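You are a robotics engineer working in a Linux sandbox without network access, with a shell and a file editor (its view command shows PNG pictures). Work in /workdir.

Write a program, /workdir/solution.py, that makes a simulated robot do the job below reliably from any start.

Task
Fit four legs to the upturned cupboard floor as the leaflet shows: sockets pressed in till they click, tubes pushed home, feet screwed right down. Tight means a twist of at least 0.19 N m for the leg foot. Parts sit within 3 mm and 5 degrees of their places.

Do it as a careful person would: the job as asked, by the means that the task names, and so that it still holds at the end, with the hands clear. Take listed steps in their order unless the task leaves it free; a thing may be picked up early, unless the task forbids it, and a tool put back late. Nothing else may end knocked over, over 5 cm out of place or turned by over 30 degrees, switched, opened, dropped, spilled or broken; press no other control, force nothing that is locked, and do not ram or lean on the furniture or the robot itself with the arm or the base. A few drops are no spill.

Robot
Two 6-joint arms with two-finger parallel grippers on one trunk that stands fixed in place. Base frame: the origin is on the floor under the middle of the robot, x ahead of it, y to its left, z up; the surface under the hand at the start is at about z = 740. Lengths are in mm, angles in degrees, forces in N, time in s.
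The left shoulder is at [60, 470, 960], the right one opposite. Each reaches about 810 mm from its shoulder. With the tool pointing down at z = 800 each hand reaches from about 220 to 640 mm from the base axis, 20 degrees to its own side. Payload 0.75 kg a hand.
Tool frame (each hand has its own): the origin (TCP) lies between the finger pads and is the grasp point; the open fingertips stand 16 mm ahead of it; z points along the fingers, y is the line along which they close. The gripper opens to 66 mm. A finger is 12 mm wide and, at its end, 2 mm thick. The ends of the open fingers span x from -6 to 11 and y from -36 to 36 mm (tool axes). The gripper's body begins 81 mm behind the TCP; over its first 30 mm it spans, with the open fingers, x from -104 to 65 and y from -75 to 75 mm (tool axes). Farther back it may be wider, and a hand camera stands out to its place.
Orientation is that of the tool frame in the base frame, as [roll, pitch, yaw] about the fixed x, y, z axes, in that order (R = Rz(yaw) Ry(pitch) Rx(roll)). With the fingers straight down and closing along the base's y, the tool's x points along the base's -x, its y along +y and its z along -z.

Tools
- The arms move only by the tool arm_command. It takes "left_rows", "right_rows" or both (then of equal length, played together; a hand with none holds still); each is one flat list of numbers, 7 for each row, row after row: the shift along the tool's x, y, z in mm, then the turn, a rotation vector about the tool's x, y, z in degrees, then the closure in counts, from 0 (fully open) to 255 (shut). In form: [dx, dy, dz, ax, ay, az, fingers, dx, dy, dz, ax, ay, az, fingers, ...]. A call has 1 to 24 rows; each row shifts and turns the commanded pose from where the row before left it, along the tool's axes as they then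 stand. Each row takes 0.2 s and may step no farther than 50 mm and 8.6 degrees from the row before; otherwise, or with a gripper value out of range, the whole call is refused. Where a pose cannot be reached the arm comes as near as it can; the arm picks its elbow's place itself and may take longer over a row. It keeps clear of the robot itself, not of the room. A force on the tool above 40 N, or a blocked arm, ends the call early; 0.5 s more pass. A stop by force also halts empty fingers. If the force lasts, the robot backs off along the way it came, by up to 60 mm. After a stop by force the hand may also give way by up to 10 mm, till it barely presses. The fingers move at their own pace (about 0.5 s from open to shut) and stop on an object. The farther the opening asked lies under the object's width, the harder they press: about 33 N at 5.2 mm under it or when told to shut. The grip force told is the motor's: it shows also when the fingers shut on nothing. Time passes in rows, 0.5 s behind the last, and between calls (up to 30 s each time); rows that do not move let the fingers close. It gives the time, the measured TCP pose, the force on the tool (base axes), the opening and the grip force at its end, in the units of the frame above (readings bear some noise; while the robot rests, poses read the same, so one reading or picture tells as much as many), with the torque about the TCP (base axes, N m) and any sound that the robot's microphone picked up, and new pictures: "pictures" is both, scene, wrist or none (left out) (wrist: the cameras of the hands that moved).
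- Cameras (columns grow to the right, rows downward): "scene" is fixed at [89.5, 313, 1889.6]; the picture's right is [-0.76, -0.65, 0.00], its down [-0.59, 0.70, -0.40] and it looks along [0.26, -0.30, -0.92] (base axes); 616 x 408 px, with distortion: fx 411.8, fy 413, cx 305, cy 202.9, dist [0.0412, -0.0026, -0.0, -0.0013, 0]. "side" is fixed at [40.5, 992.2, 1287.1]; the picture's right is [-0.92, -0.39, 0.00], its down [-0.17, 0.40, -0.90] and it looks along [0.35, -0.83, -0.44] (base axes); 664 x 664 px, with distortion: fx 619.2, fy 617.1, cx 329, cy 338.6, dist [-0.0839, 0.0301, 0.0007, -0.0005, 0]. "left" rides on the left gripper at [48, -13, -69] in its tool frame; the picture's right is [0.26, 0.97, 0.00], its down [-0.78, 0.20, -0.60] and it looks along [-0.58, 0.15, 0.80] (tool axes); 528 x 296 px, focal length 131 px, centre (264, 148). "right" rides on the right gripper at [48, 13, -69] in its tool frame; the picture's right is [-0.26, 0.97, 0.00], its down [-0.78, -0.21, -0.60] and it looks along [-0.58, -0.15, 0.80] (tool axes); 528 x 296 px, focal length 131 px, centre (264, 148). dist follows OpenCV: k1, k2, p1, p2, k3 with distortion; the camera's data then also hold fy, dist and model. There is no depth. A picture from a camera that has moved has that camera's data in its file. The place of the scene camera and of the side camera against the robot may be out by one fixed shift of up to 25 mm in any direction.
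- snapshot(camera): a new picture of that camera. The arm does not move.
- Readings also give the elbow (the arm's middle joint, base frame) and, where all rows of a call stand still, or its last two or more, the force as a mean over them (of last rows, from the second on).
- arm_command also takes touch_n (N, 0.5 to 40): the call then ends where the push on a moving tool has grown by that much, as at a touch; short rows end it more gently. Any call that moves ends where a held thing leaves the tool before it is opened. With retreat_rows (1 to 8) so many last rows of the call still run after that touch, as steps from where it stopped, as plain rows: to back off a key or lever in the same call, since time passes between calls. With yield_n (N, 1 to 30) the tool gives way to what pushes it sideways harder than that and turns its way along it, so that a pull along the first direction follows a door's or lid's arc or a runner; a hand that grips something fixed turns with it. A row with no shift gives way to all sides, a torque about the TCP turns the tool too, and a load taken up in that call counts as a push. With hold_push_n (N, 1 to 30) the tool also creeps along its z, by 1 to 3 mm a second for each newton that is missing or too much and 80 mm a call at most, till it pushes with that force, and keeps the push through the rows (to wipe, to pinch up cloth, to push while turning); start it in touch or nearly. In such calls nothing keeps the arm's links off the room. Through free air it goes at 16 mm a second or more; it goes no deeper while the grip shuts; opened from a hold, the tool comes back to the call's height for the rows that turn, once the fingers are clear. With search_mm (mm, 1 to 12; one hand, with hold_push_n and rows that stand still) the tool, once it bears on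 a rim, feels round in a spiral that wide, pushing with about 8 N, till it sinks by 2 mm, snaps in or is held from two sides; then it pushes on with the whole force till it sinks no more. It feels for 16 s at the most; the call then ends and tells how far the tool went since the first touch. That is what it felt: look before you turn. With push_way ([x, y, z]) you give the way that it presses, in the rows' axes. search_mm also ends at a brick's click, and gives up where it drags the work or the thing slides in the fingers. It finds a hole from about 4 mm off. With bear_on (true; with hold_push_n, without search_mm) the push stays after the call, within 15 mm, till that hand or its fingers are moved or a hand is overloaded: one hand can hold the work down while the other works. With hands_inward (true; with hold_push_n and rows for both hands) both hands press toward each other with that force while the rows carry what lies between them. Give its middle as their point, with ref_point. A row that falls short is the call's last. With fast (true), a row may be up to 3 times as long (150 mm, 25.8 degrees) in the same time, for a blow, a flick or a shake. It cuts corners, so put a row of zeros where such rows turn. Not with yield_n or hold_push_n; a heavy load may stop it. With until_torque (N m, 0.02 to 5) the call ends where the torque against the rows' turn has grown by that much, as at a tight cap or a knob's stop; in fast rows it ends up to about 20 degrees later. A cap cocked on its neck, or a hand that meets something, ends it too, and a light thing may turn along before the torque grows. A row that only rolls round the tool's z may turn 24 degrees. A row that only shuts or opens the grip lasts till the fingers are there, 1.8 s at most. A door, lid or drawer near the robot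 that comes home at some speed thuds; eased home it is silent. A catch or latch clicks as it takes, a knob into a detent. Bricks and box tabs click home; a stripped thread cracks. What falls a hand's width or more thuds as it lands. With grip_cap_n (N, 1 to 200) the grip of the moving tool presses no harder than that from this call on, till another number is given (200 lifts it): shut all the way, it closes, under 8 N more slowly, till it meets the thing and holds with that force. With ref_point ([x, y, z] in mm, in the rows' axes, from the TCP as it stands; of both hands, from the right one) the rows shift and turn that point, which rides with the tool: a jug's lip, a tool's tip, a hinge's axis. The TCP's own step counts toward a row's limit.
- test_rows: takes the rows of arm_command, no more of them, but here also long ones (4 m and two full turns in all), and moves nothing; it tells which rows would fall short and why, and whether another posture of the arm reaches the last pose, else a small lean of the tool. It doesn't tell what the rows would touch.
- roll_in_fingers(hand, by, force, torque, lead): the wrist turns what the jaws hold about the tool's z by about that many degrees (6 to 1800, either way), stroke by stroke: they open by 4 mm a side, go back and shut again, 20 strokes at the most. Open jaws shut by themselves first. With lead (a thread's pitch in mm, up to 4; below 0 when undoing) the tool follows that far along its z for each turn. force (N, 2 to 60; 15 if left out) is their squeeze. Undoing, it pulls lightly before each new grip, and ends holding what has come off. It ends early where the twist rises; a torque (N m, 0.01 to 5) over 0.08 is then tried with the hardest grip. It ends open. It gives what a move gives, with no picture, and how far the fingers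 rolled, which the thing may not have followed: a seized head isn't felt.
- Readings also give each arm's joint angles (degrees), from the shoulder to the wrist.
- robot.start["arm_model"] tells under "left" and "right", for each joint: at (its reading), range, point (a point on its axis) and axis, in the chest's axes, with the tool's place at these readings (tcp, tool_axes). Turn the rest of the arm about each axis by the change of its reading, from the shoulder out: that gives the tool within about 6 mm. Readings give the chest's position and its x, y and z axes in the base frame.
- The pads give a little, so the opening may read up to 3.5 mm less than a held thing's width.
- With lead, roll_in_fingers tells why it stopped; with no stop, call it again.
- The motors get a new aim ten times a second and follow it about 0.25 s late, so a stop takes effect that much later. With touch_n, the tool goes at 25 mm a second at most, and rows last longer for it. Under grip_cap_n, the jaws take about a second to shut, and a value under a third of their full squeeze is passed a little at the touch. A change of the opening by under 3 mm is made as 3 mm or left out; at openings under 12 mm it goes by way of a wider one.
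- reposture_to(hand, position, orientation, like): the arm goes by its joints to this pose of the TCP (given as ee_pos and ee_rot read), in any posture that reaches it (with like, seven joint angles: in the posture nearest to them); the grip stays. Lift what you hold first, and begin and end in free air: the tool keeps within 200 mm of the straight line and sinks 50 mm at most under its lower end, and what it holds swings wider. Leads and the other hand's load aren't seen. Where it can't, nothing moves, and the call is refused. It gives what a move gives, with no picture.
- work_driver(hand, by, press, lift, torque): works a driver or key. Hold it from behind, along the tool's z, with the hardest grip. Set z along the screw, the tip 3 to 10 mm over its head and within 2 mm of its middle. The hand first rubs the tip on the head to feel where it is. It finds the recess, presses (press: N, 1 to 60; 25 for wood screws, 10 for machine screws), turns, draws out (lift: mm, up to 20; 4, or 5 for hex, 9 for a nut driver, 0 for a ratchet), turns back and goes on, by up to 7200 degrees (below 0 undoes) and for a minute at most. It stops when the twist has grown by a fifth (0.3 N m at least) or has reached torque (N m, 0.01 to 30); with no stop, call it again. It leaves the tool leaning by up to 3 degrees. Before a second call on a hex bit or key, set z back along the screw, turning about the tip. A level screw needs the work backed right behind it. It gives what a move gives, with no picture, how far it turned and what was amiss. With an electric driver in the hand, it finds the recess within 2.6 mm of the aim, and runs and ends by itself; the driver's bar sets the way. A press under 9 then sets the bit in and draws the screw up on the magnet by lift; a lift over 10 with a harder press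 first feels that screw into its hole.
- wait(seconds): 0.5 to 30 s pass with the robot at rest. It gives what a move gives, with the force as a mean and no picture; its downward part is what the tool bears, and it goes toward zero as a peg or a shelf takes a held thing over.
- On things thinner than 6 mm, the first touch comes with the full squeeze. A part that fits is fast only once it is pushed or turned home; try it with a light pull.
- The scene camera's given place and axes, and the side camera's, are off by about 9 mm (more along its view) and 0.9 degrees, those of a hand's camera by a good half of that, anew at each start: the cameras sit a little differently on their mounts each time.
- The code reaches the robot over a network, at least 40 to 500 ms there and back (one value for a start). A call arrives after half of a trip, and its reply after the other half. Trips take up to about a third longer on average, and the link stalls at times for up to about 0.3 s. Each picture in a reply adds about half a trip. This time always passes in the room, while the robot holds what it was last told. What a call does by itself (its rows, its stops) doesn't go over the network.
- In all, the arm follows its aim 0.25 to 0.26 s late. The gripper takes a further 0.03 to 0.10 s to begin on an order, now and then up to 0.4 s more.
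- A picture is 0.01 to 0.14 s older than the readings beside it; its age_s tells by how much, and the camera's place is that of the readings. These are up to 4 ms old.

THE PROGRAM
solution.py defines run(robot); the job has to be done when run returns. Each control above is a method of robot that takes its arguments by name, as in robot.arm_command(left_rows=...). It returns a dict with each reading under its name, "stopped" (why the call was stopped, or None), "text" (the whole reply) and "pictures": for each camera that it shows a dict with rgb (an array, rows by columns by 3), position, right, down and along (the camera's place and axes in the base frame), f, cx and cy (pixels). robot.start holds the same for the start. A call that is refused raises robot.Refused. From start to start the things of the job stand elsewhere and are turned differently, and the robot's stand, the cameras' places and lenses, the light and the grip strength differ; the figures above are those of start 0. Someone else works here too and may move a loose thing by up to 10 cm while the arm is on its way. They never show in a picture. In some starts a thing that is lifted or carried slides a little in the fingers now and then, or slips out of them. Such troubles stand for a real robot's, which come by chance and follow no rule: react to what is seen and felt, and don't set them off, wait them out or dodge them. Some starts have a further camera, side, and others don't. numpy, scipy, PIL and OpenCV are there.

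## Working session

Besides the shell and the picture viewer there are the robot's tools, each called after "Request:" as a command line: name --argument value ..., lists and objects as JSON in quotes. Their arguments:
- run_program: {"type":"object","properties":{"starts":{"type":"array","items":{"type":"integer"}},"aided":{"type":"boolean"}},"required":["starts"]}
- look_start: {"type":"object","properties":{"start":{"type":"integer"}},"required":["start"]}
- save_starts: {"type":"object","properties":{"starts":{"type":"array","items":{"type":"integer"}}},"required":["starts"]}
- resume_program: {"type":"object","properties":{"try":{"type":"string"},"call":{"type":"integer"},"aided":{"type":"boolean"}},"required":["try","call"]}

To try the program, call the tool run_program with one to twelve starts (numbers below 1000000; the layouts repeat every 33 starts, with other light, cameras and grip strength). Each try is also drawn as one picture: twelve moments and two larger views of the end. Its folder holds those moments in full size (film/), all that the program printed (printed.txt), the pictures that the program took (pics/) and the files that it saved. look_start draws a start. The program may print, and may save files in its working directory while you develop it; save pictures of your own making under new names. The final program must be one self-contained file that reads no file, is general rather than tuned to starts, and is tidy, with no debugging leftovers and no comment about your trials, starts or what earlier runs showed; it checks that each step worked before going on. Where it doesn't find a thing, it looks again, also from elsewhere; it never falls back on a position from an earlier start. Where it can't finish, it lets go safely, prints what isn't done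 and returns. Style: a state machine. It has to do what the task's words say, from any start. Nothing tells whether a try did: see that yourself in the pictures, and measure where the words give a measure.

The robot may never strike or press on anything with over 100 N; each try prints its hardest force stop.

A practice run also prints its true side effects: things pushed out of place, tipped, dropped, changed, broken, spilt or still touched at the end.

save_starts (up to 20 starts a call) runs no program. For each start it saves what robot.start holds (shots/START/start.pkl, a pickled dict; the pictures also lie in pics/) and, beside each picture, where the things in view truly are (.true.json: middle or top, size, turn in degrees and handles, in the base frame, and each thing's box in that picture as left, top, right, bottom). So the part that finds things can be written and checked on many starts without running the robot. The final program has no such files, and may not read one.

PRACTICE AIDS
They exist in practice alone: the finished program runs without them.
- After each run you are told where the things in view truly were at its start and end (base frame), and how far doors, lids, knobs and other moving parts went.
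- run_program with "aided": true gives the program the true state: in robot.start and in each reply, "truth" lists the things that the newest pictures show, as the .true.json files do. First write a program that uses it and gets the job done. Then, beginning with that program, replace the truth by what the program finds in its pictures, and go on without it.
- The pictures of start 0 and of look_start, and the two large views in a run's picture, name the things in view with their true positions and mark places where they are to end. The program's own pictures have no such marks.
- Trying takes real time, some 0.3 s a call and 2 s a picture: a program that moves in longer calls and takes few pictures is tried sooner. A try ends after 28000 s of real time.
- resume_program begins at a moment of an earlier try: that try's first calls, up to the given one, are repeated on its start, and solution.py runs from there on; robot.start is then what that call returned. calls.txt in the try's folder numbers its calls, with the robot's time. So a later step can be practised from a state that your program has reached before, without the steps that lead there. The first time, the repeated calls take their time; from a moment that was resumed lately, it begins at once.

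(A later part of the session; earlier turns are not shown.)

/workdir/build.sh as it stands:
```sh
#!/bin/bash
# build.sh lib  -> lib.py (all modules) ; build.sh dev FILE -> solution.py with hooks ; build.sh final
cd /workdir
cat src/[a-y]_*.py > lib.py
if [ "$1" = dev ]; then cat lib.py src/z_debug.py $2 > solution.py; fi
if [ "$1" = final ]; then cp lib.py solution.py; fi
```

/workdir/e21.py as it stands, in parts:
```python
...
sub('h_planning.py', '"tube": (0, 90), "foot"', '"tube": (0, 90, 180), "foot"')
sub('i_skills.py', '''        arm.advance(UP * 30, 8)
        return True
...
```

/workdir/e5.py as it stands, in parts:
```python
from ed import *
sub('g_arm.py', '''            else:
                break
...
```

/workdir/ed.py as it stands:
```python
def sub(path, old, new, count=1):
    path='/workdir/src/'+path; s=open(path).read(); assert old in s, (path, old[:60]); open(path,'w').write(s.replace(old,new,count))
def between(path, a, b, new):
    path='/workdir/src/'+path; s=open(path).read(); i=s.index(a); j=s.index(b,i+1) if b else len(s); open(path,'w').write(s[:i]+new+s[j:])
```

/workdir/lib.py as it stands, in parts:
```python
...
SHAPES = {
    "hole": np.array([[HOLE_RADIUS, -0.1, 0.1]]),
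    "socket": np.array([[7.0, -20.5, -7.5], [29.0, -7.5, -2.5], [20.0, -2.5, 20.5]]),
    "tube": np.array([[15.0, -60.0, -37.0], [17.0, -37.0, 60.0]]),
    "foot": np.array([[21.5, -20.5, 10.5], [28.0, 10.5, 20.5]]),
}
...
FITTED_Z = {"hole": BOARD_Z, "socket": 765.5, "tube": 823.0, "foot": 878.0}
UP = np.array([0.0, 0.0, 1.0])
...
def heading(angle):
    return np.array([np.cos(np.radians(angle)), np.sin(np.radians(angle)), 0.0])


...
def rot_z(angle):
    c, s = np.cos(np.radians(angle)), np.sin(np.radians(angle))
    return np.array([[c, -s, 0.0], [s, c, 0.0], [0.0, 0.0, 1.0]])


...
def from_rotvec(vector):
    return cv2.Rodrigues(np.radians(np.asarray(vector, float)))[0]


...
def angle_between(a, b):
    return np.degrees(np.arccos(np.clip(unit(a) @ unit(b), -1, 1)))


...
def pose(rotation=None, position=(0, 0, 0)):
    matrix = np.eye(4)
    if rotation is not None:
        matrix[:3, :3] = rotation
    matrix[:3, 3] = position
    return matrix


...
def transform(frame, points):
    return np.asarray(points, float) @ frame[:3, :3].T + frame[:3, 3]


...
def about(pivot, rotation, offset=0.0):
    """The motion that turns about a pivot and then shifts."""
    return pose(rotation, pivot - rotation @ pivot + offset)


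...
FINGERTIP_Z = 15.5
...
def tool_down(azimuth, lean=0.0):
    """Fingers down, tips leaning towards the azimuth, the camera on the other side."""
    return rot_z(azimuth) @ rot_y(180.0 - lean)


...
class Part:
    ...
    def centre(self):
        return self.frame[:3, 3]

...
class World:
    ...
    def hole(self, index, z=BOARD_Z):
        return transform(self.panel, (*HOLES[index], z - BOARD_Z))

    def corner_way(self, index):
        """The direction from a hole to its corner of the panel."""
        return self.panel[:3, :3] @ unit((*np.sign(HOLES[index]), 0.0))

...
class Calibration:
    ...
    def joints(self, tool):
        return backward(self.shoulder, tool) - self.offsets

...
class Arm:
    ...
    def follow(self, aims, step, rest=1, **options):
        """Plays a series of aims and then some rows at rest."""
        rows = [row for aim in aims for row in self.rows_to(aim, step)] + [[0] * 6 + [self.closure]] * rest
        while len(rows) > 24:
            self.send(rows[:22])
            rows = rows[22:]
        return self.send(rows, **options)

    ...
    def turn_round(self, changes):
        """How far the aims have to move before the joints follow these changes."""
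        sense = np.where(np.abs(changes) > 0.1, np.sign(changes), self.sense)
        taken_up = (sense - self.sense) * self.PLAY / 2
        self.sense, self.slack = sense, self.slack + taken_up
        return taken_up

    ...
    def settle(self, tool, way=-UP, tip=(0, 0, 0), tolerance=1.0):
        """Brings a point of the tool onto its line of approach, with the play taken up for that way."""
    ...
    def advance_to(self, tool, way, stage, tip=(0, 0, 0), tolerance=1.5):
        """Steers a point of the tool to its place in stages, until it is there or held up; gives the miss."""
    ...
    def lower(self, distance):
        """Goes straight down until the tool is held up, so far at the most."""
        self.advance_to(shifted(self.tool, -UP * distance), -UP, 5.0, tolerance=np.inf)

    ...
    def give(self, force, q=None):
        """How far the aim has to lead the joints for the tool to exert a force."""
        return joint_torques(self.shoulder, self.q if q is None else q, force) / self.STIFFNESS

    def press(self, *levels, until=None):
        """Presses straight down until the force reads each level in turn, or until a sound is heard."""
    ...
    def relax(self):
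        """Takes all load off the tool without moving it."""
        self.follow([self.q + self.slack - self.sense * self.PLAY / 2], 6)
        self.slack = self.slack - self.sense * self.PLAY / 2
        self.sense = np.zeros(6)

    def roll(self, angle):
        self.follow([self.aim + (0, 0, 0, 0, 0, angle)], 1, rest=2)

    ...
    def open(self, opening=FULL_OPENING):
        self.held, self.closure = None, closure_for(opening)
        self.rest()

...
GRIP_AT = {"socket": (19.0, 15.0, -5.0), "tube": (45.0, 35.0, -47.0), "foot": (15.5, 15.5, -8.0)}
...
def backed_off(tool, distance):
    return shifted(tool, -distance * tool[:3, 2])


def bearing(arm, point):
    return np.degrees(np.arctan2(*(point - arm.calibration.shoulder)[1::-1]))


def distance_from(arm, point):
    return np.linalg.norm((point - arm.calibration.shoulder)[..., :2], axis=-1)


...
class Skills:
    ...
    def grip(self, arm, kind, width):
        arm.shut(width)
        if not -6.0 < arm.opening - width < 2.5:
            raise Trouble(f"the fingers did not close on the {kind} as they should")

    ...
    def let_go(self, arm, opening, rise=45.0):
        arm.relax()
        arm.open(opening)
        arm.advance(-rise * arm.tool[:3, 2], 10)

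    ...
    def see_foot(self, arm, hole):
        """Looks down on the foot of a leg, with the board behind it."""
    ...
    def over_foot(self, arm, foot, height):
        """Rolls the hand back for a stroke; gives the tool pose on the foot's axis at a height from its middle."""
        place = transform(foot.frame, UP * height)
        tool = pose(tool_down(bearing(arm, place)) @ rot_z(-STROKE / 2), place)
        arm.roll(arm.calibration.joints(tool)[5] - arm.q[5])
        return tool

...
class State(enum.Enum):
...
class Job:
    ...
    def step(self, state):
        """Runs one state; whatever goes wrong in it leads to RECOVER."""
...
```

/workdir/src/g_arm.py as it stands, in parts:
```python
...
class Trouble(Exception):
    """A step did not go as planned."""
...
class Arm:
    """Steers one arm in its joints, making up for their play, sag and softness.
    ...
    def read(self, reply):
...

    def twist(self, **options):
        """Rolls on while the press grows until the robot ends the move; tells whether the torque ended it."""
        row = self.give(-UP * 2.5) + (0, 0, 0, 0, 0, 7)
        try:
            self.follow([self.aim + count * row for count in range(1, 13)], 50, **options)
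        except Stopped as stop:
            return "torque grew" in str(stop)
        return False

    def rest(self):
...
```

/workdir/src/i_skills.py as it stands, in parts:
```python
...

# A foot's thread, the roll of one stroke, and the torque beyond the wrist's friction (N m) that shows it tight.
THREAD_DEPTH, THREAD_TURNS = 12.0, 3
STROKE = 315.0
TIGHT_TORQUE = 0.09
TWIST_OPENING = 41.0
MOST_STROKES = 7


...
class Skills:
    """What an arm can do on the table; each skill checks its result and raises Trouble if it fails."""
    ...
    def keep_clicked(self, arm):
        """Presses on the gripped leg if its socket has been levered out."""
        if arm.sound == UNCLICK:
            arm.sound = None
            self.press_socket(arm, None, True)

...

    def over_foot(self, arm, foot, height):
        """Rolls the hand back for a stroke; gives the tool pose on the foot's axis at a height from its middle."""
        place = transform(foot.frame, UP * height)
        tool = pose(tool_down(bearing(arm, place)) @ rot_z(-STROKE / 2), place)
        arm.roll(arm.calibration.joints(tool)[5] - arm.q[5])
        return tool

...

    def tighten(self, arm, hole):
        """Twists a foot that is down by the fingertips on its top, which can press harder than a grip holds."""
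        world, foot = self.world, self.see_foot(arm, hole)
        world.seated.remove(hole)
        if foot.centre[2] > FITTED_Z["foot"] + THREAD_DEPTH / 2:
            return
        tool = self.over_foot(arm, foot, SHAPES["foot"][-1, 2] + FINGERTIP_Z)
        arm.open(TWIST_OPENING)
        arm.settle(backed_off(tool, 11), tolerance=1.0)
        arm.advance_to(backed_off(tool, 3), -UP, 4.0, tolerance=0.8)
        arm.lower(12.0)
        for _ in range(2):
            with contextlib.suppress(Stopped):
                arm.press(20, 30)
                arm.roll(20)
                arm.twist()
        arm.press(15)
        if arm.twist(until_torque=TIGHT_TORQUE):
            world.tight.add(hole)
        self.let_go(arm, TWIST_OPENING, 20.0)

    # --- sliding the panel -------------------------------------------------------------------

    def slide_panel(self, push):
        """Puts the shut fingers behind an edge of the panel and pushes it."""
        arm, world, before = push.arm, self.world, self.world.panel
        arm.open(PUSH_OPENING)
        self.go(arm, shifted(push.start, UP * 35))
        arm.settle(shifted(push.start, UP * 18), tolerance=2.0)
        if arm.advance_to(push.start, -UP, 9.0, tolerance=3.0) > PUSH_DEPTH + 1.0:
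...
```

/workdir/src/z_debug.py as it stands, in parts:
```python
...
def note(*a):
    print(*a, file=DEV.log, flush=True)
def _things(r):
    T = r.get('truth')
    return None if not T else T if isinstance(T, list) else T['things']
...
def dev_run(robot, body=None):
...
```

```bash
cd /workdir; cat src/a_geometry.py; sed -n 1,234p src/d_parts.py
```

```text
"""Fits four legs (socket, tube, foot) to an upturned cupboard floor with two soft arms.

The scene camera maps the table, the hand cameras calibrate the arms on the panel and guide
every grasp and insertion, and a state machine works through the steps of the leaflet.
Lengths are in mm, angles in degrees, forces in N; poses are 4 x 4 matrices in the base frame.
"""
import collections
import contextlib
import enum
import functools
import itertools
from dataclasses import dataclass, field, replace

import cv2
import numpy as np
from scipy.ndimage import map_coordinates
from scipy.optimize import least_squares
from scipy.spatial.transform import Rotation

# ---------------------------------------------------------------------------------------------
# Sizes of the things
# ---------------------------------------------------------------------------------------------

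TABLE_Z = 740.0
BOARD_Z = 758.0
LIP_Z = 776.0
RACK_Z = 756.0

# The panel's frame has its origin in the middle of the board's top, with the lip towards -y.
BOARD_HALF = np.array([130.0, 200.0])
LIP_WIDTH = 22.0
HOLE_RADIUS = 7.7
HOLES = np.array([[-85.0, 145.0], [-85.0, -145.0], [85.0, 145.0], [85.0, -145.0]])

# Each part is a stack of cylinders (radius, from, to) along its axis, from its middle; a hole is a disc.
SHAPES = {
    "hole": np.array([[HOLE_RADIUS, -0.1, 0.1]]),
    "socket": np.array([[7.0, -20.5, -7.5], [29.0, -7.5, -2.5], [20.0, -2.5, 20.5]]),
    "tube": np.array([[15.0, -60.0, -37.0], [17.0, -37.0, 60.0]]),
    "foot": np.array([[21.5, -20.5, 10.5], [28.0, 10.5, 20.5]]),
}
BORE_RADIUS, BORE_TOP = 15.8, 18.5
KINDS = ("socket", "tube", "foot")
FITTED_Z = {"hole": BOARD_Z, "socket": 765.5, "tube": 823.0, "foot": 878.0}

UP = np.array([0.0, 0.0, 1.0])


# ---------------------------------------------------------------------------------------------
# Geometry
# ---------------------------------------------------------------------------------------------

def unit(v):
    v = np.asarray(v, float)
    return v / (np.linalg.norm(v, axis=-1, keepdims=True) + 1e-12)


def heading(angle):
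    return np.array([np.cos(np.radians(angle)), np.sin(np.radians(angle)), 0.0])


CIRCLE = np.array([heading(angle) for angle in np.arange(0, 360, 7.5)])


def rot_z(angle):
    c, s = np.cos(np.radians(angle)), np.sin(np.radians(angle))
    return np.array([[c, -s, 0.0], [s, c, 0.0], [0.0, 0.0, 1.0]])


def rot_y(angle):
    c, s = np.cos(np.radians(angle)), np.sin(np.radians(angle))
    return np.array([[c, 0.0, s], [0.0, 1.0, 0.0], [-s, 0.0, c]])


def from_rotvec(vector):
    return cv2.Rodrigues(np.radians(np.asarray(vector, float)))[0]


def to_rotvec(rotation):
    return Rotation.from_matrix(rotation).as_rotvec(degrees=True)


def angle_between(a, b):
    return np.degrees(np.arccos(np.clip(unit(a) @ unit(b), -1, 1)))


def turn_onto(a, b):
    """The least rotation that takes direction a to direction b."""
    normal = np.cross(a, b)
    if np.linalg.norm(normal) < 1e-9:
        normal = np.cross(a, [1.0, 0.1, 0.0])
    return from_rotvec(unit(normal) * angle_between(a, b))


def pose(rotation=None, position=(0, 0, 0)):
    matrix = np.eye(4)
    if rotation is not None:
        matrix[:3, :3] = rotation
    matrix[:3, 3] = position
    return matrix


def inverse(frame):
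    return pose(frame[:3, :3].T, -frame[:3, :3].T @ frame[:3, 3])


def transform(frame, points):
    return np.asarray(points, float) @ frame[:3, :3].T + frame[:3, 3]


def shifted(frame, offset):
    return pose(frame[:3, :3], frame[:3, 3] + offset)


def about(pivot, rotation, offset=0.0):
    """The motion that turns about a pivot and then shifts."""
    return pose(rotation, pivot - rotation @ pivot + offset)


def yaw_of(frame):
    return np.degrees(np.arctan2(frame[1, 0], frame[0, 0]))


def flat_pose(x, y, z, yaw):
    return pose(rot_z(yaw), (x, y, z))


def box_corners(low, high):
    return np.array(list(itertools.product(*zip(low, high))), float)


# ---------------------------------------------------------------------------------------------
# The parts
# ---------------------------------------------------------------------------------------------

@dataclass(eq=False)
class Part:
    """A socket, tube or foot; its frame's z runs along its axis, upward when it is fitted."""
    kind: str
    frame: np.ndarray

    @property
    def centre(self):
        return self.frame[:3, 3]

    @property
    def axis(self):
        return self.frame[:3, 2]

    @property
    def tilt(self):
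        return angle_between(self.axis, UP)

    def moved(self, motion):
        return Part(self.kind, motion @ self.frame)

    def flipped(self):
        return Part(self.kind, self.frame @ pose(rot_y(180)))

    def solids(self, margin=0.0):
        """For each of its cylinders, points around both ends."""
        return [transform(self.frame, np.vstack([CIRCLE[::2] * (radius + margin) + UP * z
                                                 for z in (low - margin, high + margin)]))
                for radius, low, high in SHAPES[self.kind]]

    def points(self):
        return np.vstack(self.solids())

    def distance(self, points):
        """How far points are from the part's surface; negative inside."""
        local = transform(inverse(self.frame), points)
        radius, low, high = SHAPES[self.kind].T
        sideways = np.hypot(local[..., 0], local[..., 1])[..., None] - radius
        lengthways = np.maximum(low - local[..., 2:], local[..., 2:] - high)
        outside = np.hypot(np.maximum(sideways, 0), np.maximum(lengthways, 0))
        return np.min(outside + np.minimum(np.maximum(sideways, lengthways), 0), axis=-1)

    def covers(self, view, pixels):
        """Whether the rays of these pixels meet the part."""
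        origin = transform(inverse(self.frame), view.eye)
        rays = view.rays(pixels) @ self.frame[:3, :3]
        radius, low, high = SHAPES[self.kind].T
        flat = np.sum(rays[:, :2] ** 2, 1, keepdims=True) + 1e-12
        nearest = -(rays[:, :2] @ origin[:2])[:, None] / flat
        square = nearest ** 2 - (origin[:2] @ origin[:2] - radius ** 2) / flat
        half = np.sqrt(np.maximum(square, 0))
        ends = (np.stack([low, high])[:, None] - origin[2]) / (rays[:, 2:] + 1e-12)
        return np.any(np.maximum(nearest - half, ends.min(0)) < np.minimum(nearest + half, ends.max(0)), axis=1)

    def edges(self, view, busy):
        """The part's outline and, from near by, the edge of a socket's bore, which shows how it leans."""
        mouth = UP * BORE_TOP
        eye = transform(inverse(self.frame), view.eye) - mouth
        if self.kind != "socket" or angle_between(eye, UP) > 65 or np.linalg.norm(eye) > 2.1 * view.focal[0]:
            return self.outline(view, busy)
        points = transform(self.frame, mouth + CIRCLE * BORE_RADIUS)
        bore = Edges.along(view, points, np.cross(UP, CIRCLE) @ self.frame[:3, :3].T,
                           view.project(points) - view.project(transform(self.frame, mouth)), BLACK, busy)
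        return Edges.join([self.outline(view, busy), bore])

    def outline(self, view, busy):
        """The part's outline against a lighter background."""
        eye = transform(inverse(self.frame), view.eye)
        away, towards = np.hypot(eye[0], eye[1]), np.degrees(np.arctan2(eye[1], eye[0]))
        points, tangents, middles = [], [], []
        for radius, low, high in SHAPES[self.kind]:
            count = len(points)
            for z in (low, high):
                points.append(CIRCLE * radius + UP * z)
                tangents.append(np.cross(UP, CIRCLE))
            if away > radius:
                heights = np.arange(low + 1.5, high, 3.0)[:, None] * UP
                for side in (-1, 1):
                    points.append(radius * heading(towards + side * np.degrees(np.arccos(radius / away))) + heights)
                    tangents.append(np.tile(UP, (len(heights), 1)))
            middles += [np.tile(UP * (low + high) / 2, (len(p), 1)) for p in points[count:]]
        points, middles = (transform(self.frame, np.vstack(p)) for p in (points, middles))
        edges = Edges.along(view, points, np.vstack(tangents) @ self.frame[:3, :3].T,
                            view.project(points) - view.project(middles), RED, busy)
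        pixels = view.project(edges.points)
        return edges.only(~self.covers(view, pixels + 0.4 * edges.normals)
                          & ~self.covers(view, pixels + 2.0 * edges.normals))


def standing(kind, x, y, z):
    return Part(kind, pose(None, (x, y, z)))


def resting(kind, tilt, direction, place):
    """A part that is tilted towards a direction and has its lowest point at the place's height."""
    part = Part(kind, pose(rot_z(direction) @ rot_y(tilt)))
    return Part(kind, shifted(part.frame, place - UP * part.points()[:, 2].min()))


def motion_between(old, new):
    """The least motion that takes one pose of a part to another."""
    return about(old.centre, turn_onto(old.axis, new.axis), new.centre - old.centre)


def outline_of(things):
    return [solid for thing in things for solid in thing.solids()]


def align_part(views, part, others, spread, reaches, axes=np.eye(3), floor=-np.inf):
    """Fits a part's outline, leaving out what is sunk in a floor or has other dark things by it."""
    busy = {id(view): view.blocked | view.mask(others, grow=3) for view in views}

    def outline(view, frame):
        edges = Part(part.kind, frame).edges(view, busy[id(view)])
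        return edges.only(edges.points[:, 2] > floor - 3)

    return align(views, outline, part.frame, part.centre, spread, reaches, axes)


# ---------------------------------------------------------------------------------------------
# What is known of the table and the things on it
# ---------------------------------------------------------------------------------------------

@dataclass(eq=False)
class Box:
    """A block between two corners in a frame."""
    frame: np.ndarray
    low: np.ndarray
    high: np.ndarray

    def solids(self, margin=0.0):
        return [transform(self.frame, box_corners(np.subtract(self.low, margin), np.add(self.high, margin)))]

    def distance(self, points):
        local = transform(inverse(self.frame), points)
        beyond = np.maximum(self.low - local, local - self.high)
        return np.linalg.norm(np.maximum(beyond, 0), axis=-1) + np.minimum(beyond.max(-1), 0)

    def lies_under(self, points, margin=0.0):
        local = transform(inverse(self.frame), points)
        return np.maximum(self.low - local, local - self.high)[..., :2].max(-1) < margin


# The robot's own deck, with the room above it that its arms will not enter.
ROBOT_DECK = Box(pose(), (-250, -650, 700), (174, 650, 862))


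def board_of(panel):
    return Box(panel, (*-BOARD_HALF, TABLE_Z - BOARD_Z), (*BOARD_HALF, 0.0))


def lip_of(panel):
    x, y = BOARD_HALF
    return Box(panel, (-x, -y - LIP_WIDTH, TABLE_Z - BOARD_Z), (x, -y, LIP_Z - BOARD_Z))


@dataclass
class World:
    """The panel's pose, the table's outline, the fixed things, and the loose and fitted parts.

    strokes counts the turns given to each foot, seated and tight hold the legs whose feet have got
    so far, mishaps the tool poses at which something went wrong, and toppled the kinds of parts that
    had to be stood up again.
    """
    panel: np.ndarray
    table: np.ndarray
    racks: list = field(default_factory=list)
    leaflets: list = field(default_factory=list)
    loose: list = field(default_factory=list)
    legs: list = field(default_factory=lambda: [[] for _ in HOLES])
    strokes: collections.Counter = field(default_factory=collections.Counter)
    seated: set = field(default_factory=set)
    tight: set = field(default_factory=set)
    mishaps: list = field(default_factory=list)
    toppled: set = field(default_factory=set)

    def hole(self, index, z=BOARD_Z):
        return transform(self.panel, (*HOLES[index], z - BOARD_Z))

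    def corner_way(self, index):
        """The direction from a hole to its corner of the panel."""
        return self.panel[:3, :3] @ unit((*np.sign(HOLES[index]), 0.0))

    def on_seat(self, part):
        """Whether a loose part stands in or on a seat."""
        return part.tilt < 15 and any(np.linalg.norm((part.centre - self.hole(k))[:2]) < 7 for k in range(len(HOLES)))

    def like(self, part):
        """The loose part that is about where and as this one is, or None."""
        for other in self.loose:
            if (other.kind == part.kind and np.linalg.norm(other.centre - part.centre) < 12
                    and angle_between(other.axis, part.axis) < 12):
                return other
        return None

    def missing(self):
        """How many parts are not accounted for."""
        counts = collections.Counter(part.kind for part in self.parts())
        return sum(max(0, len(HOLES) - counts[kind]) for kind in KINDS)

    def tasks(self):
        """What is still to be done, as (kind, hole), in the order of the leaflet."""
        return [(kind, hole) for kind in KINDS for hole, leg in enumerate(self.legs)
                if kind not in leg or (kind == "foot" and hole not in self.tight)]

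    def fitted(self):
        return [standing(kind, *self.hole(index, FITTED_Z[kind]))
                for index, leg in enumerate(self.legs) for kind in leg]

    def blocks(self):
        return [board_of(self.panel), lip_of(self.panel), ROBOT_DECK] + self.racks + self.leaflets

    def parts(self, but=None):
        """All parts, but for the one that is at the place of the given part."""
        return [part for part in self.fitted() + self.loose
                if but is None or np.linalg.norm(part.centre - but.centre) >= 15]

    def inside_table(self, points):
        """How far points are inside the table's outline."""
        along = unit(np.roll(self.table, -1, 0) - self.table)
        inward = np.cross(UP, along)
        return np.min(np.asarray(points) @ inward.T - np.sum(inward * self.table, 1), axis=-1)

    def floor(self, point):
        """The height of the surface under a point."""
        if board_of(self.panel).lies_under(point):
            return BOARD_Z
        return RACK_Z if any(rack.lies_under(point) for rack in self.racks) else TABLE_Z
```

```bash
cd /workdir; cat > dx.py <<'EOF'
RESUME = ('049_start104', 860, 'TIGHTEN')
def rep(L, tag):
    r = L.follow([], 0, pictures='wrist')
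    T = {t['name'].split()[-1]: t for t in _things(r) if np.linalg.norm((np.array(t['centre']) - L.tool[:3, 3])[:2]) < 40 or 'panel' in t['name']}
    y = lambda k: T[k]['yaw'] if k in T else np.nan
    S = T.get('socket', {})
    note('#### %s: rel %.0f tube %.0f sock %.0f q6 %.0f P %.1f %.1f %.1f htilt %.1f F %.0f,%.0f,%.0f M %.2f | foot %s tilt %s sock tilt %s z %s %s' % (tag, (y('foot') - y('tube')) % 360, y('tube'), y('socket'), L.q[5], *L.tool[:3, 3], angle_between(L.tool[:3, 2], -UP), *L.force, r[L.side + '_moment'][2], T.get('foot', {}).get('centre', [0, 0])[:2], T.get('tube', {}).get('tilt'), S.get('tilt'), S.get('foot_top_z'), L.sound or ''))
def spin(L, rows, step, rest=0, **o):
    try: r = L.follow([L.aim + k * np.array((0, 0, 0, 0, 0, step)) for k in range(1, rows + 1)], 50, rest=rest, **o)
    except Stopped as e: return 'S' + str(e).split()[3] + ('' if 'torque grew' in str(e) else 'F')
    return '%.2f/%.2f' % (r[L.side + '_moment'][2], L.aim[5] - L.q[5])
def on_top(job, roll=-30, opening=41):
    L, sk = job.arm, job.skills; foot = sk.see_foot(L, job.hole)
    place = transform(foot.frame, UP * (SHAPES["foot"][-1, 2] + FINGERTIP_Z))
    tool = pose(tool_down(bearing(L, place)) @ rot_z(roll), place)
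    L.roll(L.calibration.joints(tool)[5] - L.q[5]); L.open(opening)
    L.settle(backed_off(tool, 11), tolerance=1.0)
    L.advance_to(backed_off(tool, 3), -UP, 4.0, tolerance=0.8); L.lower(12.0); L.sound = None
    return tool
def lean(L, pivot, turn):
    changes = L.calibration.joints(about(pivot, from_rotvec(turn)) @ L.tool) - L.q
    changes[5] = changes[5]
    taken = L.turn_round(changes * (1, 0, 0, 1, 0, 0))
    L.follow([L.aim + taken + changes * k / 4 for k in range(1, 5)], 6, rest=2)
def run(robot): dev_run(robot, body)
EOF
cat > d11.py <<'EOF'
def body(job, state):
    L, sk = job.arm, job.skills
    for theta in (4, 5.5, 7, 8.5):
        tool = on_top(job); L.press(14); rep(L, 'start')
        pivot = np.array([*L.tool[:2, 3], 775.0]); out = heading(bearing(L, pivot))
        axis = out * np.sign(np.cross(out, UP) @ -job.world.corner_way(job.hole))
        lean(L, pivot, axis * theta); rep(L, 'leant %.1f' % theta)
        L.press(24, 33); rep(L, 'pressed')
        s = spin(L, 10, 7, until_torque=0.22); rep(L, 'spin ' + s)
        L.press(14); lean(L, pivot, -axis * theta); rep(L, 'back')
        sk.let_go(L, 41, 20.); rep(L, 'free')
EOF
cat dx.py d11.py > d9.py; ./build.sh dev d9.py
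```

```text
(no output)
```

Request:
resume_program --try "049_start104" --call 860 --aided true

```text
start 104: the program ran to its end; ended at 1960 s after 124 calls; force stops 0; side effects: none; picture: runs/053_start104/film.png
truly, at the start (base frame, mm): leg tube middle [337.0, -255.0, 800.0], turned 101.0 degrees; leg tube middle [475.0, -230.0, 800.0], turned -90.0 degrees; leg tube middle [705.0, -318.0, 800.0], turned 33.0 degrees; leg tube middle [640.0, -303.0, 800.0], turned 10.0 degrees; leg socket middle [387.0, 345.0, 763.0], turned -90.0 degrees; leg foot middle [525.0, 518.0, 760.0], turned -54.0 degrees; leg socket middle [475.0, 345.0, 763.0], turned -90.0 degrees; leg foot middle [396.0, 450.0, 760.0], turned -14.0 degrees; leg socket middle [563.0, 345.0, 763.0], turned -90.0 degrees; leg foot middle [406.0, -387.0, 760.0], turned 60.0 degrees; leg socket middle [711.0, 384.0, 761.0], turned 73.0 degrees; leg foot middle [627.0, -386.0, 760.0], turned 167.0 degrees; cupboard floor panel middle [510.0, 59.0, 758.0], turned -90.0 degrees
truly, at the end (base frame, mm): leg tube middle [314.0, -98.0, 823.0], turned 168.0 degrees; leg tube middle [483.0, -102.0, 823.0], turned 14.0 degrees; leg tube middle [321.0, 193.0, 823.0], turned 95.0 degrees; leg tube middle [491.0, 187.0, 823.0], turned -37.0 degrees; leg socket middle [483.0, -102.0, 765.0], turned 172.0 degrees; leg foot middle [525.0, 518.0, 760.0], turned -54.0 degrees; leg socket middle [491.0, 187.0, 765.0], turned 150.0 degrees; leg foot middle [321.0, 194.0, 878.0], turned -36.0 degrees; leg socket middle [321.0, 192.0, 766.0], turned -134.0 degrees; leg foot middle [314.0, -98.0, 878.0], turned 170.0 degrees; leg socket middle [313.0, -98.0, 765.0], turned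 68.0 degrees; leg foot middle [627.0, -386.0, 760.0], turned 167.0 degrees; cupboard floor panel middle [402.0, 34.0, 758.0], turned -92.0 degrees
end t1958 calls 984 legs [3, 3, 2, 2]
```

```bash
cd /workdir; grep "####" runs/053_start104/log.txt
```

```text
#### start: rel 251 tube -125 sock -121 q6 -29 P 333.3 203.2 914.8 htilt 0.5 F 0,1,15 M -0.06 | foot [323.0, 192.0] tilt 1 sock tilt 0 z [745.0, 786.0] 
#### leant 4.0: rel 252 tube -126 sock -121 q6 -34 P 327.7 196.2 915.1 htilt 4.1 F -0,3,14 M -0.12 | foot [319.0, 187.0] tilt 3 sock tilt 0 z [745.0, 786.0] 
#### pressed: rel 252 tube -126 sock -121 q6 -34 P 326.6 195.7 914.4 htilt 4.3 F 2,-2,33 M -0.19 | foot [318.0, 187.0] tilt 3 sock tilt 1 z [745.0, 786.0] 
#### spin 0.19/1.07: rel 238 tube 178 sock -123 q6 35 P 324.3 196.0 914.4 htilt 4.0 F -4,4,31 M 0.00 | foot [316.0, 186.0] tilt 4 sock tilt 1 z [745.0, 786.0] 
#### back: rel 238 tube 178 sock -123 q6 41 P 331.9 203.1 913.9 htilt 0.4 F 1,-3,31 M -0.12 | foot [322.0, 191.0] tilt 0 sock tilt 0 z [745.0, 786.0] 
#### free: rel 238 tube 178 sock -123 q6 41 P 332.9 202.2 937.2 htilt 0.5 F 0,0,-5 M 0.04 | foot [322.0, 192.0] tilt 0 sock tilt 0 z [745.0, 786.0] 
#### start: rel 238 tube 178 sock -123 q6 -29 P 334.1 201.3 914.5 htilt 0.3 F 2,-1,12 M -0.11 | foot [322.0, 191.0] tilt 1 sock tilt 0 z [745.0, 786.0] 
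#### leant 5.5: rel 238 tube 178 sock -123 q6 -36 P 325.1 192.2 915.3 htilt 5.6 F -0,3,11 M -0.10 | foot [316.0, 185.0] tilt 5 sock tilt 0 z [745.0, 786.0] 
#### pressed: rel 238 tube 177 sock -123 q6 -36 P 325.9 191.8 914.6 htilt 6.1 F 1,-2,34 M -0.10 | foot [316.0, 184.0] tilt 5 sock tilt 1 z [745.0, 786.0] 
#### spin 0.07/0.42: rel 235 tube 124 sock -126 q6 34 P 321.1 189.0 914.2 htilt 5.4 F -4,2,30 M 0.01 | foot [314.0, 187.0] tilt 5 sock tilt 0 z [745.0, 786.0] 
#### back: rel 235 tube 124 sock -126 q6 41 P 331.4 197.4 913.8 htilt 0.6 F 1,-4,31 M -0.11 | foot [322.0, 192.0] tilt 0 sock tilt 0 z [745.0, 786.0] 
#### free: rel 235 tube 124 sock -126 q6 40 P 332.8 195.9 937.4 htilt 1.1 F 1,0,-5 M -0.09 | foot [321.0, 192.0] tilt 0 sock tilt 0 z [745.0, 786.0] 
#### start: rel 235 tube 124 sock -126 q6 -29 P 331.2 204.2 914.4 htilt 0.2 F -4,4,12 M -0.05 | foot [322.0, 191.0] tilt 0 sock tilt 0 z [745.0, 786.0] 
#### leant 7.0: rel 235 tube 124 sock -126 q6 -38 P 321.0 191.3 915.1 htilt 7.0 F -2,5,13 M -0.12 | foot [315.0, 182.0] tilt 6 sock tilt 1 z [745.0, 786.0] 
#### pressed: rel 235 tube 124 sock -126 q6 -39 P 319.7 190.9 914.4 htilt 7.3 F 1,-2,34 M -0.03 | foot [314.0, 182.0] tilt 7 sock tilt 1 z [744.0, 787.0] 
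#### spin S4: rel 228 tube 117 sock -127 q6 -20 P 320.6 191.2 915.5 htilt 7.3 F -0,3,3 M -0.10 | foot [313.0, 183.0] tilt 6 sock tilt 1 z [745.0, 787.0] 
#### back: rel 229 tube 117 sock -127 q6 -11 P 331.8 203.0 914.5 htilt 0.2 F 3,-4,12 M -0.01 | foot [322.0, 191.0] tilt 0 sock tilt 0 z [745.0, 786.0] 
#### free: rel 228 tube 118 sock -127 q6 -12 P 333.5 201.3 939.7 htilt 1.1 F 0,0,-4 M -0.06 | foot [322.0, 191.0] tilt 0 sock tilt 0 z [745.0, 786.0] 
#### start: rel 228 tube 118 sock -127 q6 -29 P 332.5 203.7 914.6 htilt 0.5 F 3,-3,15 M 0.02 | foot [323.0, 192.0] tilt 1 sock tilt 0 z [745.0, 786.0] 
#### leant 8.5: rel 228 tube 117 sock -127 q6 -41 P 317.7 188.6 915.1 htilt 8.9 F -2,4,15 M -0.13 | foot [312.0, 182.0] tilt 8 sock tilt 1 z [745.0, 787.0] 
#### pressed: rel 228 tube 117 sock -127 q6 -40 P 316.9 187.4 914.4 htilt 9.3 F -1,1,32 M -0.16 | foot [311.0, 181.0] tilt 8 sock tilt 1 z [744.0, 787.0] 
#### spin 0.18/1.56: rel 228 tube 95 sock -135 q6 30 P 316.2 183.6 914.7 htilt 9.2 F -1,-1,31 M -0.06 | foot [305.0, 190.0] tilt 9 sock tilt 2 z [744.0, 788.0] 
#### back: rel 229 tube 96 sock -134 q6 41 P 332.6 196.3 915.3 htilt 2.1 F 6,-10,30 M -0.11 | foot [317.0, 199.0] tilt 4 sock tilt 1 z [744.0, 787.0] 
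#### free: rel 229 tube 95 sock -134 q6 41 P 330.9 196.1 936.0 htilt 2.1 F -0,0,-5 M -0.03 | foot [321.0, 194.0] tilt 1 sock tilt 1 z [745.0, 787.0] 
```

```bash
cd /workdir; cat >> dx.py <<'EOF'
def grip_foot(job):
    L, sk = job.arm, job.skills
    tool = sk.over_foot(L, sk.see_foot(L, job.hole), GRIP_AT["foot"][0])
    L.settle(backed_off(tool, 26), tolerance=1.2); L.advance_to(tool, -UP, 9.0, tolerance=1.0); sk.grip(L, "foot", 56.0); L.sound = None
def frame_of(job):
    L = job.arm
    pivot = np.array([*L.tool[:2, 3], 775.0]); out = heading(bearing(L, pivot))
    axis = out * np.sign(np.cross(out, UP) @ -job.world.corner_way(job.hole))
    return pivot, axis, np.cross(axis, UP)
def side(L, f): L.follow(np.linspace(L.aim, L.aim + L.give(f), 3)[1:], 6, rest=1)
def loosen(job):
    L, sk = job.arm, job.skills
    on_top(job, 30); L.press(14); pivot, axis, t = frame_of(job); lean(L, pivot, axis * 6.5); L.press(24, 33); spin(L, 7, -7)
    lean(L, pivot, -axis * 6.5); sk.let_go(L, 41, 20.)
    grip_foot(job); L.press(18); L.roll(120); L.press(28); sk.let_go(L, 66, 36.); rep(L, '---- loosened')
EOF
cat > d11.py <<'EOF'
def body(job, state):
    L, sk = job.arm, job.skills
    for theta in (5.0, 6.5):
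        grip_foot(job); L.press(14); pivot, axis, t = frame_of(job); lean(L, pivot, axis * theta); L.press(22, 30); rep(L, 'grip %.1f' % theta)
        total = 0
        for k in range(6):
            L.follow([L.aim + L.give(-UP * np.clip(30 - L.force[2], 0, 5))], 6)
            s = spin(L, 6, 7, until_torque=0.22); rep(L, 'side %.1f %s' % (total, s))
            if s[0] == 'S' or L.sound: break
            side(L, 1.5 * t); total += 1.5
        L.relax(); lean(L, pivot, -axis * theta); L.press(20, 30); sk.let_go(L, 66, 36.); rep(L, 'free')
        loosen(job)
    for theta, roll, f in ((6, -120, 2), (6, -30, 2), (7, -120, 2), (7, 15, 0), (7, -75, 0), (5, -120, 4)):
        on_top(job, roll); L.press(14); pivot, axis, t = frame_of(job); lean(L, pivot, axis * theta); L.press(24, 33)
        if f: side(L, f * t)
        rep(L, 'tips theta %.1f roll %d side %.1f' % (theta, roll, f))
        s = spin(L, 10, 7, until_torque=0.22); rep(L, 'spin ' + s)
        if f and s[0] != 'S': side(L, -f * t)
        L.press(14); lean(L, pivot, -axis * theta); sk.let_go(L, 41, 20.); rep(L, 'free')
        loosen(job)
EOF
cat dx.py d11.py > d9.py; ./build.sh dev d9.py
```

```text
(no output)
```

Request:
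resume_program --try "049_start104" --call 860 --aided true

```text
start 104: the program ran to its end; ended at 2700 s after 515 calls; force stops 1, the hardest at 45 N; side effects: leg foot2 is still touched; picture: runs/054_start104/film.png
truly, at the start (base frame, mm): leg tube middle [337.0, -255.0, 800.0], turned 101.0 degrees; leg tube middle [475.0, -230.0, 800.0], turned -90.0 degrees; leg tube middle [705.0, -318.0, 800.0], turned 33.0 degrees; leg tube middle [640.0, -303.0, 800.0], turned 10.0 degrees; leg socket middle [387.0, 345.0, 763.0], turned -90.0 degrees; leg foot middle [525.0, 518.0, 760.0], turned -54.0 degrees; leg socket middle [475.0, 345.0, 763.0], turned -90.0 degrees; leg foot middle [396.0, 450.0, 760.0], turned -14.0 degrees; leg socket middle [563.0, 345.0, 763.0], turned -90.0 degrees; leg foot middle [406.0, -387.0, 760.0], turned 60.0 degrees; leg socket middle [711.0, 384.0, 761.0], turned 73.0 degrees; leg foot middle [627.0, -386.0, 760.0], turned 167.0 degrees; cupboard floor panel middle [510.0, 59.0, 758.0], turned -90.0 degrees
truly, at the end (base frame, mm): leg tube middle [314.0, -98.0, 823.0], turned 168.0 degrees; leg tube middle [483.0, -102.0, 823.0], turned 14.0 degrees; leg tube middle [318.0, 189.0, 824.0], turned -49.0 degrees; leg tube middle [491.0, 187.0, 823.0], turned -37.0 degrees; leg socket middle [483.0, -103.0, 765.0], turned 172.0 degrees; leg foot middle [525.0, 518.0, 760.0], turned -54.0 degrees; leg socket middle [491.0, 187.0, 765.0], turned 150.0 degrees; leg foot middle [314.0, 186.0, 878.0], turned 180.0 degrees; leg socket middle [321.0, 192.0, 766.0], turned -144.0 degrees; leg foot middle [314.0, -98.0, 878.0], turned 170.0 degrees; leg socket middle [313.0, -98.0, 765.0],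 turned 68.0 degrees; leg foot middle [627.0, -386.0, 760.0], turned 167.0 degrees; cupboard floor panel middle [402.0, 34.0, 758.0], turned -92.0 degrees
s * k / 4 for k in range(1, 5)], 6, rest=2)
    ~~~~~~~~^^^^^^^^^^^^^^^^^^^^^^^^^^^^^^^^^^^^^^^^^^^^^^^^^^^^^^^^^^^^^^^^^^^
  File "solution.py", line 1195, in follow
    return self.send(rows, **options)
           ~~~~~~~~~^^^^^^^^^^^^^^^^^
  File "solution.py", line 1169, in send
    raise Stopped(reply["stopped"])
<run_path>.Stopped: stopped in row 3 (left hand): the force on the tool passed its limit at 45 N (the readings are from after the stop); the commanded pose is now the measured one
```

```bash
cd /workdir; grep "####" runs/054_start104/log.txt | sed 's/\.0,/,/g; s/\.0\]/]/g' | cut -c6-
```

```text
grip 5.0: rel 252 tube -126 sock -121 q6 -164 P 323.1 196.9 892.0 htilt 5.4 F 3,-2,30 M -0.08 | foot [314, 185] tilt 5 sock tilt 1 z [745, 786] 
side 0.0 0.19/1.05: rel 240 tube -156 sock -122 q6 -122 P 324.2 197.6 891.8 htilt 5.5 F 3,-2,29 M 0.02 | foot [314, 186] tilt 5 sock tilt 1 z [745, 786] 
side 1.5 0.08/0.69: rel 239 tube 163 sock -124 q6 -80 P 324.2 196.6 891.5 htilt 5.5 F -0,4,24 M -0.10 | foot [314, 186] tilt 5 sock tilt 1 z [745, 786] 
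side 3.0 0.23/0.95: rel 229 tube 131 sock -126 q6 -38 P 322.9 195.9 891.2 htilt 5.5 F 2,1,33 M 0.02 | foot [312, 186] tilt 6 sock tilt 1 z [745, 787] 
side 4.5 0.17/1.05: rel 229 tube 89 sock -128 q6 4 P 322.6 196.7 890.8 htilt 5.8 F 2,4,32 M 0.02 | foot [312, 187] tilt 5 sock tilt 1 z [745, 787] 
side 6.0 0.10/0.88: rel 228 tube 47 sock -130 q6 46 P 323.0 196.1 890.5 htilt 5.9 F 3,3,30 M -0.10 | foot [313, 187] tilt 5 sock tilt 1 z [745, 786] 
side 7.5 0.14/1.11: rel 229 tube 4 sock -131 q6 88 P 319.9 194.1 890.3 htilt 5.6 F 2,5,30 M -0.05 | foot [311, 184] tilt 7 sock tilt 1 z [745, 787] 
free: rel 229 tube 5 sock -131 q6 94 P 328.9 199.9 925.3 htilt 0.9 F 1,1,-5 M -0.10 | foot [321, 192] tilt 0 sock tilt 0 z [745, 786] 
---- loosened: rel 251 tube -88 sock -130 q6 -38 P 332.3 205.5 930.7 htilt 0.5 F 1,0,-5 M 0.02 | foot [321, 192] tilt 0 sock tilt 0 z [745, 786] 
grip 6.5: rel 251 tube -89 sock -130 q6 -165 P 319.2 197.6 891.0 htilt 6.4 F -0,2,29 M -0.09 | foot [310, 187] tilt 7 sock tilt 1 z [745, 786] 
side 0.0 0.14/0.95: rel 237 tube -116 sock -132 q6 -124 P 322.7 199.9 890.9 htilt 7.0 F 0,3,27 M 0.01 | foot [314, 189] tilt 4 sock tilt 1 z [745, 786] 
side 1.5 0.12/1.04: rel 237 tube -157 sock -132 q6 -82 P 322.5 198.9 889.8 htilt 6.7 F 2,1,26 M -0.11 | foot [313, 188] tilt 5 sock tilt 0 z [745, 786] 
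side 3.0 S6: rel 231 tube 173 sock -134 q6 -41 P 317.9 201.4 886.7 htilt 6.9 F 1,-0,2 M -0.13 | foot [310, 190] tilt 6 sock tilt 1 z [745, 786] 
free: rel 230 tube 176 sock -134 q6 -34 P 330.3 210.1 926.8 htilt 1.1 F 0,-0,-4 M 0.10 | foot [321, 192] tilt 0 sock tilt 0 z [745, 786] 
---- loosened: rel 251 tube 86 sock -133 q6 -37 P 333.0 203.3 925.2 htilt 0.6 F 0,1,-5 M 0.00 | foot [321, 192] tilt 0 sock tilt 0 z [745, 786] 
tips theta 6.0 roll -120 side 2.0: rel 250 tube 86 sock -134 q6 -128 P 319.8 191.8 914.6 htilt 6.6 F 3,-2,35 M -0.05 | foot [312, 184] tilt 7 sock tilt 1 z [745, 786] 
spin S6: rel 229 tube 75 sock -135 q6 -96 P 320.3 193.0 915.4 htilt 6.8 F -1,2,3 M -0.11 | foot [313, 185] tilt 6 sock tilt 1 z [745, 786] 
free: rel 229 tube 76 sock -135 q6 -89 P 329.4 201.5 939.3 htilt 2.1 F 1,0,-5 M -0.04 | foot [321, 192] tilt 0 sock tilt 0 z [745, 786] 
---- loosened: rel 252 tube -18 sock -134 q6 -37 P 333.4 203.9 930.5 htilt 0.6 F 1,-0,-4 M 0.06 | foot [321, 192] tilt 0 sock tilt 0 z [745, 786] 
tips theta 6.0 roll -30 side 2.0: rel 252 tube -19 sock -134 q6 -37 P 322.7 191.4 914.9 htilt 6.8 F -0,1,33 M -0.06 | foot [315, 183] tilt 6 sock tilt 1 z [745, 786] 
spin 0.12/1.21: rel 229 tube -43 sock -137 q6 33 P 319.2 186.6 914.0 htilt 6.5 F 0,-2,30 M -0.05 | foot [311, 186] tilt 6 sock tilt 1 z [745, 786] 
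free: rel 229 tube -42 sock -137 q6 41 P 331.6 198.2 935.1 htilt 1.3 F -0,0,-5 M 0.09 | foot [321, 192] tilt 0 sock tilt 0 z [745, 786] 
---- loosened: rel 252 tube -143 sock -136 q6 -38 P 331.9 204.7 926.6 htilt 0.2 F 0,0,-5 M -0.03 | foot [321, 192] tilt 0 sock tilt 0 z [745, 786] 
tips theta 7.0 roll -120 side 2.0: rel 253 tube -143 sock -136 q6 -129 P 319.6 190.1 914.7 htilt 7.3 F -2,6,32 M -0.06 | foot [312, 183] tilt 7 sock tilt 1 z [745, 787] 
spin S8: rel 228 tube -163 sock -139 q6 -89 P 320.5 190.0 915.5 htilt 7.4 F 1,1,3 M -0.10 | foot [314, 183] tilt 6 sock tilt 1 z [745, 787] 
free: rel 228 tube -162 sock -139 q6 -81 P 331.7 201.3 940.0 htilt 0.7 F 1,0,-5 M -0.11 | foot [322, 192] tilt 0 sock tilt 0 z [745, 786] 
---- loosened: rel 249 tube 108 sock -138 q6 -36 P 333.6 206.6 925.6 htilt 1.2 F -0,0,-5 M 0.08 | foot [321, 192] tilt 0 sock tilt 0 z [745, 786] 
tips theta 7.0 roll 15 side 0.0: rel 249 tube 108 sock -138 q6 7 P 318.6 189.7 914.5 htilt 7.2 F -1,1,32 M -0.14 | foot [312, 183] tilt 7 sock tilt 1 z [744, 787] 
spin 0.17/1.14: rel 237 tube 73 sock -140 q6 77 P 318.1 189.3 913.8 htilt 7.2 F -4,4,29 M -0.03 | foot [315, 188] tilt 4 sock tilt 0 z [745, 786] 
free: rel 237 tube 73 sock -140 q6 85 P 329.3 196.4 936.5 htilt 1.3 F 1,0,-5 M -0.05 | foot [321, 192] tilt 0 sock tilt 0 z [745, 786] 
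---- loosened: rel 251 tube -9 sock -139 q6 -37 P 333.2 205.5 927.1 htilt 0.9 F -0,1,-4 M 0.03 | foot [321, 192] tilt 0 sock tilt 0 z [745, 786] 
tips theta 7.0 roll -75 side 0.0: rel 251 tube -9 sock -140 q6 -84 P 321.2 192.3 914.4 htilt 7.0 F 1,-1,38 M -0.20 | foot [313, 184] tilt 6 sock tilt 1 z [744, 786] 
spin 0.12/1.30: rel 228 tube -48 sock -144 q6 -14 P 321.5 190.6 913.9 htilt 6.8 F -1,0,37 M -0.06 | foot [312, 184] tilt 7 sock tilt 1 z [745, 787] 
```

```bash
cd /workdir; cp -r src src_bak_ctx5; cat > e22.py <<'EOF'
from ed import *
sub('g_arm.py', '''    def twist(self, **options):
        """Rolls on while the press grows until the robot ends the move; tells whether the torque ended it."""
        row = self.give(-UP * 2.5) + (0, 0, 0, 0, 0, 7)
        try:
            self.follow([self.aim + count * row for count in range(1, 13)], 50, **options)
        except Stopped as stop:
            return "torque grew" in str(stop)
        return False
''', '''    def swing(self, tool):
        """Takes the tool to a pose near by, but for its roll, and keeps up its press."""
        changes = np.r_[(self.calibration.joints(tool) - self.q)[:5], 0]
        taken_up = self.turn_round(changes * (np.abs(changes) > 1))
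        self.follow(np.linspace(self.aim, self.aim + changes, 5)[1:] + taken_up, 6, rest=2)

    def twist(self, angle, torque, way, pushes):
        """Rolls while a push along a way grows between two values; tells whether the torque was reached."""
        start, lead = self.aim, self.give(way)
        aims = [start + lead * push + (0, 0, 0, 0, 0, roll)
                for push, roll in zip(np.linspace(*pushes, 14), np.linspace(6, angle, 14))]
        try:
            self.follow(aims[:1], 6, rest=2)
            self.follow(aims[1:], 50, until_torque=torque)
        except Stopped as stop:
            return "torque grew" in str(stop)
        return False
''')
sub('i_skills.py', '''# A foot's thread, the roll of one stroke, and the torque beyond the wrist's friction (N m) that shows it tight.
THREAD_DEPTH, THREAD_TURNS = 12.0, 3
STROKE = 315.0
TIGHT_TORQUE = 0.09
TWIST_OPENING = 41.0
MOST_STROKES = 7
''', '''# A foot's thread, the roll of one stroke, and the torque (N m) that shows the foot tight, with a margin.
THREAD_DEPTH, THREAD_TURNS = 12.0, 3
STROKE, MOST_STROKES = 315.0, 8
TIGHT_TORQUE = 0.23

# A tube spins in its socket unless it is leant so far about this height and pushed aside by so much.
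JAM_LEAN, JAM_Z, JAM_PUSHES = 6.0, 775.0, (2.0, 5.0)

# The last twist is made with the fingertips so far apart; it is centred on a roll of -90, across the lean.
TWIST_OPENING, TWIST = 41.0, 90.0
''')
sub('i_skills.py', '''    def over_foot(self, arm, foot, height):
        """Rolls the hand back for a stroke; gives the tool pose on the foot's axis at a height from its middle."""
        place = transform(foot.frame, UP * height)
        tool = pose(tool_down(bearing(arm, place)) @ rot_z(-STROKE / 2), place)
''', '''    def over_foot(self, arm, foot, height, roll):
        """Rolls the hand; gives the tool pose on the foot's axis at a height from its middle."""
        place = transform(foot.frame, UP * height)
        tool = pose(tool_down(bearing(arm, place)) @ rot_z(roll), place)
''')
sub('i_skills.py', '''GRIP_AT["foot"][0])
        arm.settle(backed_off(tool, 26), tolerance=1.2)''', '''GRIP_AT["foot"][0], -STROKE / 2)
        arm.settle(backed_off(tool, 26), tolerance=1.2)''')
src = open('src/i_skills.py').read()
a, b = src.index('    def tighten('), src.index('    # --- sliding the panel')
src = src[:a] + '''    def touch_foot(self, arm, tool):
        """Sets both fingertips on a foot's top and presses lightly."""
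        arm.settle(backed_off(tool, 11), tolerance=1.0)
        arm.advance_to(backed_off(tool, 3), -UP, 4.0, tolerance=0.8)
        arm.lower(12.0)
        arm.press(14)
        if abs(arm.tool[2, 3] - tool[2, 3]) > 8.0:
            raise Trouble("the fingertips did not land on the foot")

    def tighten(self, arm, hole):
        """Leans a leg till its tube jams, twists the foot by its top, and presses the leg home upright."""
        world, foot = self.world, self.see_foot(arm, hole)
        world.seated.remove(hole)
        if foot.centre[2] > FITTED_Z["foot"] + THREAD_DEPTH / 2:
            return
        tool = self.over_foot(arm, foot, SHAPES["foot"][-1, 2] + FINGERTIP_Z, -90 - TWIST / 2)
        arm.open(TWIST_OPENING)
        self.touch_foot(arm, tool)
        upright, sideways = arm.tool, heading(bearing(arm, foot.centre) + 90)
        way = -np.copysign(1, sideways @ world.corner_way(hole)) * sideways
        arm.swing(about(np.array([*upright[:2, 3], JAM_Z]), from_rotvec(np.cross(UP, way) * JAM_LEAN)) @ upright)
        arm.press(24, 33)
        tight = arm.twist(TWIST, TIGHT_TORQUE, way, JAM_PUSHES)
        arm.relax()
        arm.press(12)
        arm.swing(upright)
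        self.let_go(arm, TWIST_OPENING, 14.0)
        self.touch_foot(arm, tool)
        arm.press(22, 30)
        self.keep_clicked(arm)
        self.let_go(arm, TWIST_OPENING, 20.0)
        if tight:
            world.tight.add(hole)

''' + src[b:]
open('src/i_skills.py', 'w').write(src)
EOF
python3 e22.py
python3 - <<'EOF'
s = open('/workdir/dx.py').read()
s = s.replace('GRIP_AT["foot"][0])', 'GRIP_AT["foot"][0], -157.5)')
a = s.index('def loosen')
s = s[:a] + '''def loosen(job):
    L, sk = job.arm, job.skills
    on_top(job, -60); L.press(14); pivot, axis, t = frame_of(job); lean(L, pivot, axis * 6); L.press(24, 33); side(L, 2.5 * t); spin(L, 8, -7)
    L.relax(); L.press(12); lean(L, pivot, -axis * 6); sk.let_go(L, 41, 20.)
    grip_foot(job); L.press(18); L.roll(120); sk.let_go(L, 66, 36.); rep(L, '---- loosened')
_tw = Arm.twist
def _twist(L, *a):
    r = _tw(L, *a); rep(L, 'twist %s' % r); return r
Arm.twist = _twist
_ti = Skills.tighten
def _tighten(s, L, hole):
    rep(L, 'before %s hole %d r %.0f' % (L.side, hole, distance_from(L, s.world.hole(hole)))); _ti(s, L, hole); rep(L, 'after')
Skills.tighten = _tighten
'''
open('/workdir/dx.py', 'w').write(s)
EOF
cat > d11.py <<'EOF'
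def body(job, state):
    while state is not State.DONE:
        was = state; state = job.step(state)
        if was is State.TIGHTEN and job.hole in job.world.tight:
            for k in range(2):
                if k: loosen(job)
                job.world.seated.add(job.hole); job.skills.tighten(job.arm, job.hole)
EOF
cat dx.py d11.py > d9.py; ./build.sh dev d9.py
```

```text
(no output)
```

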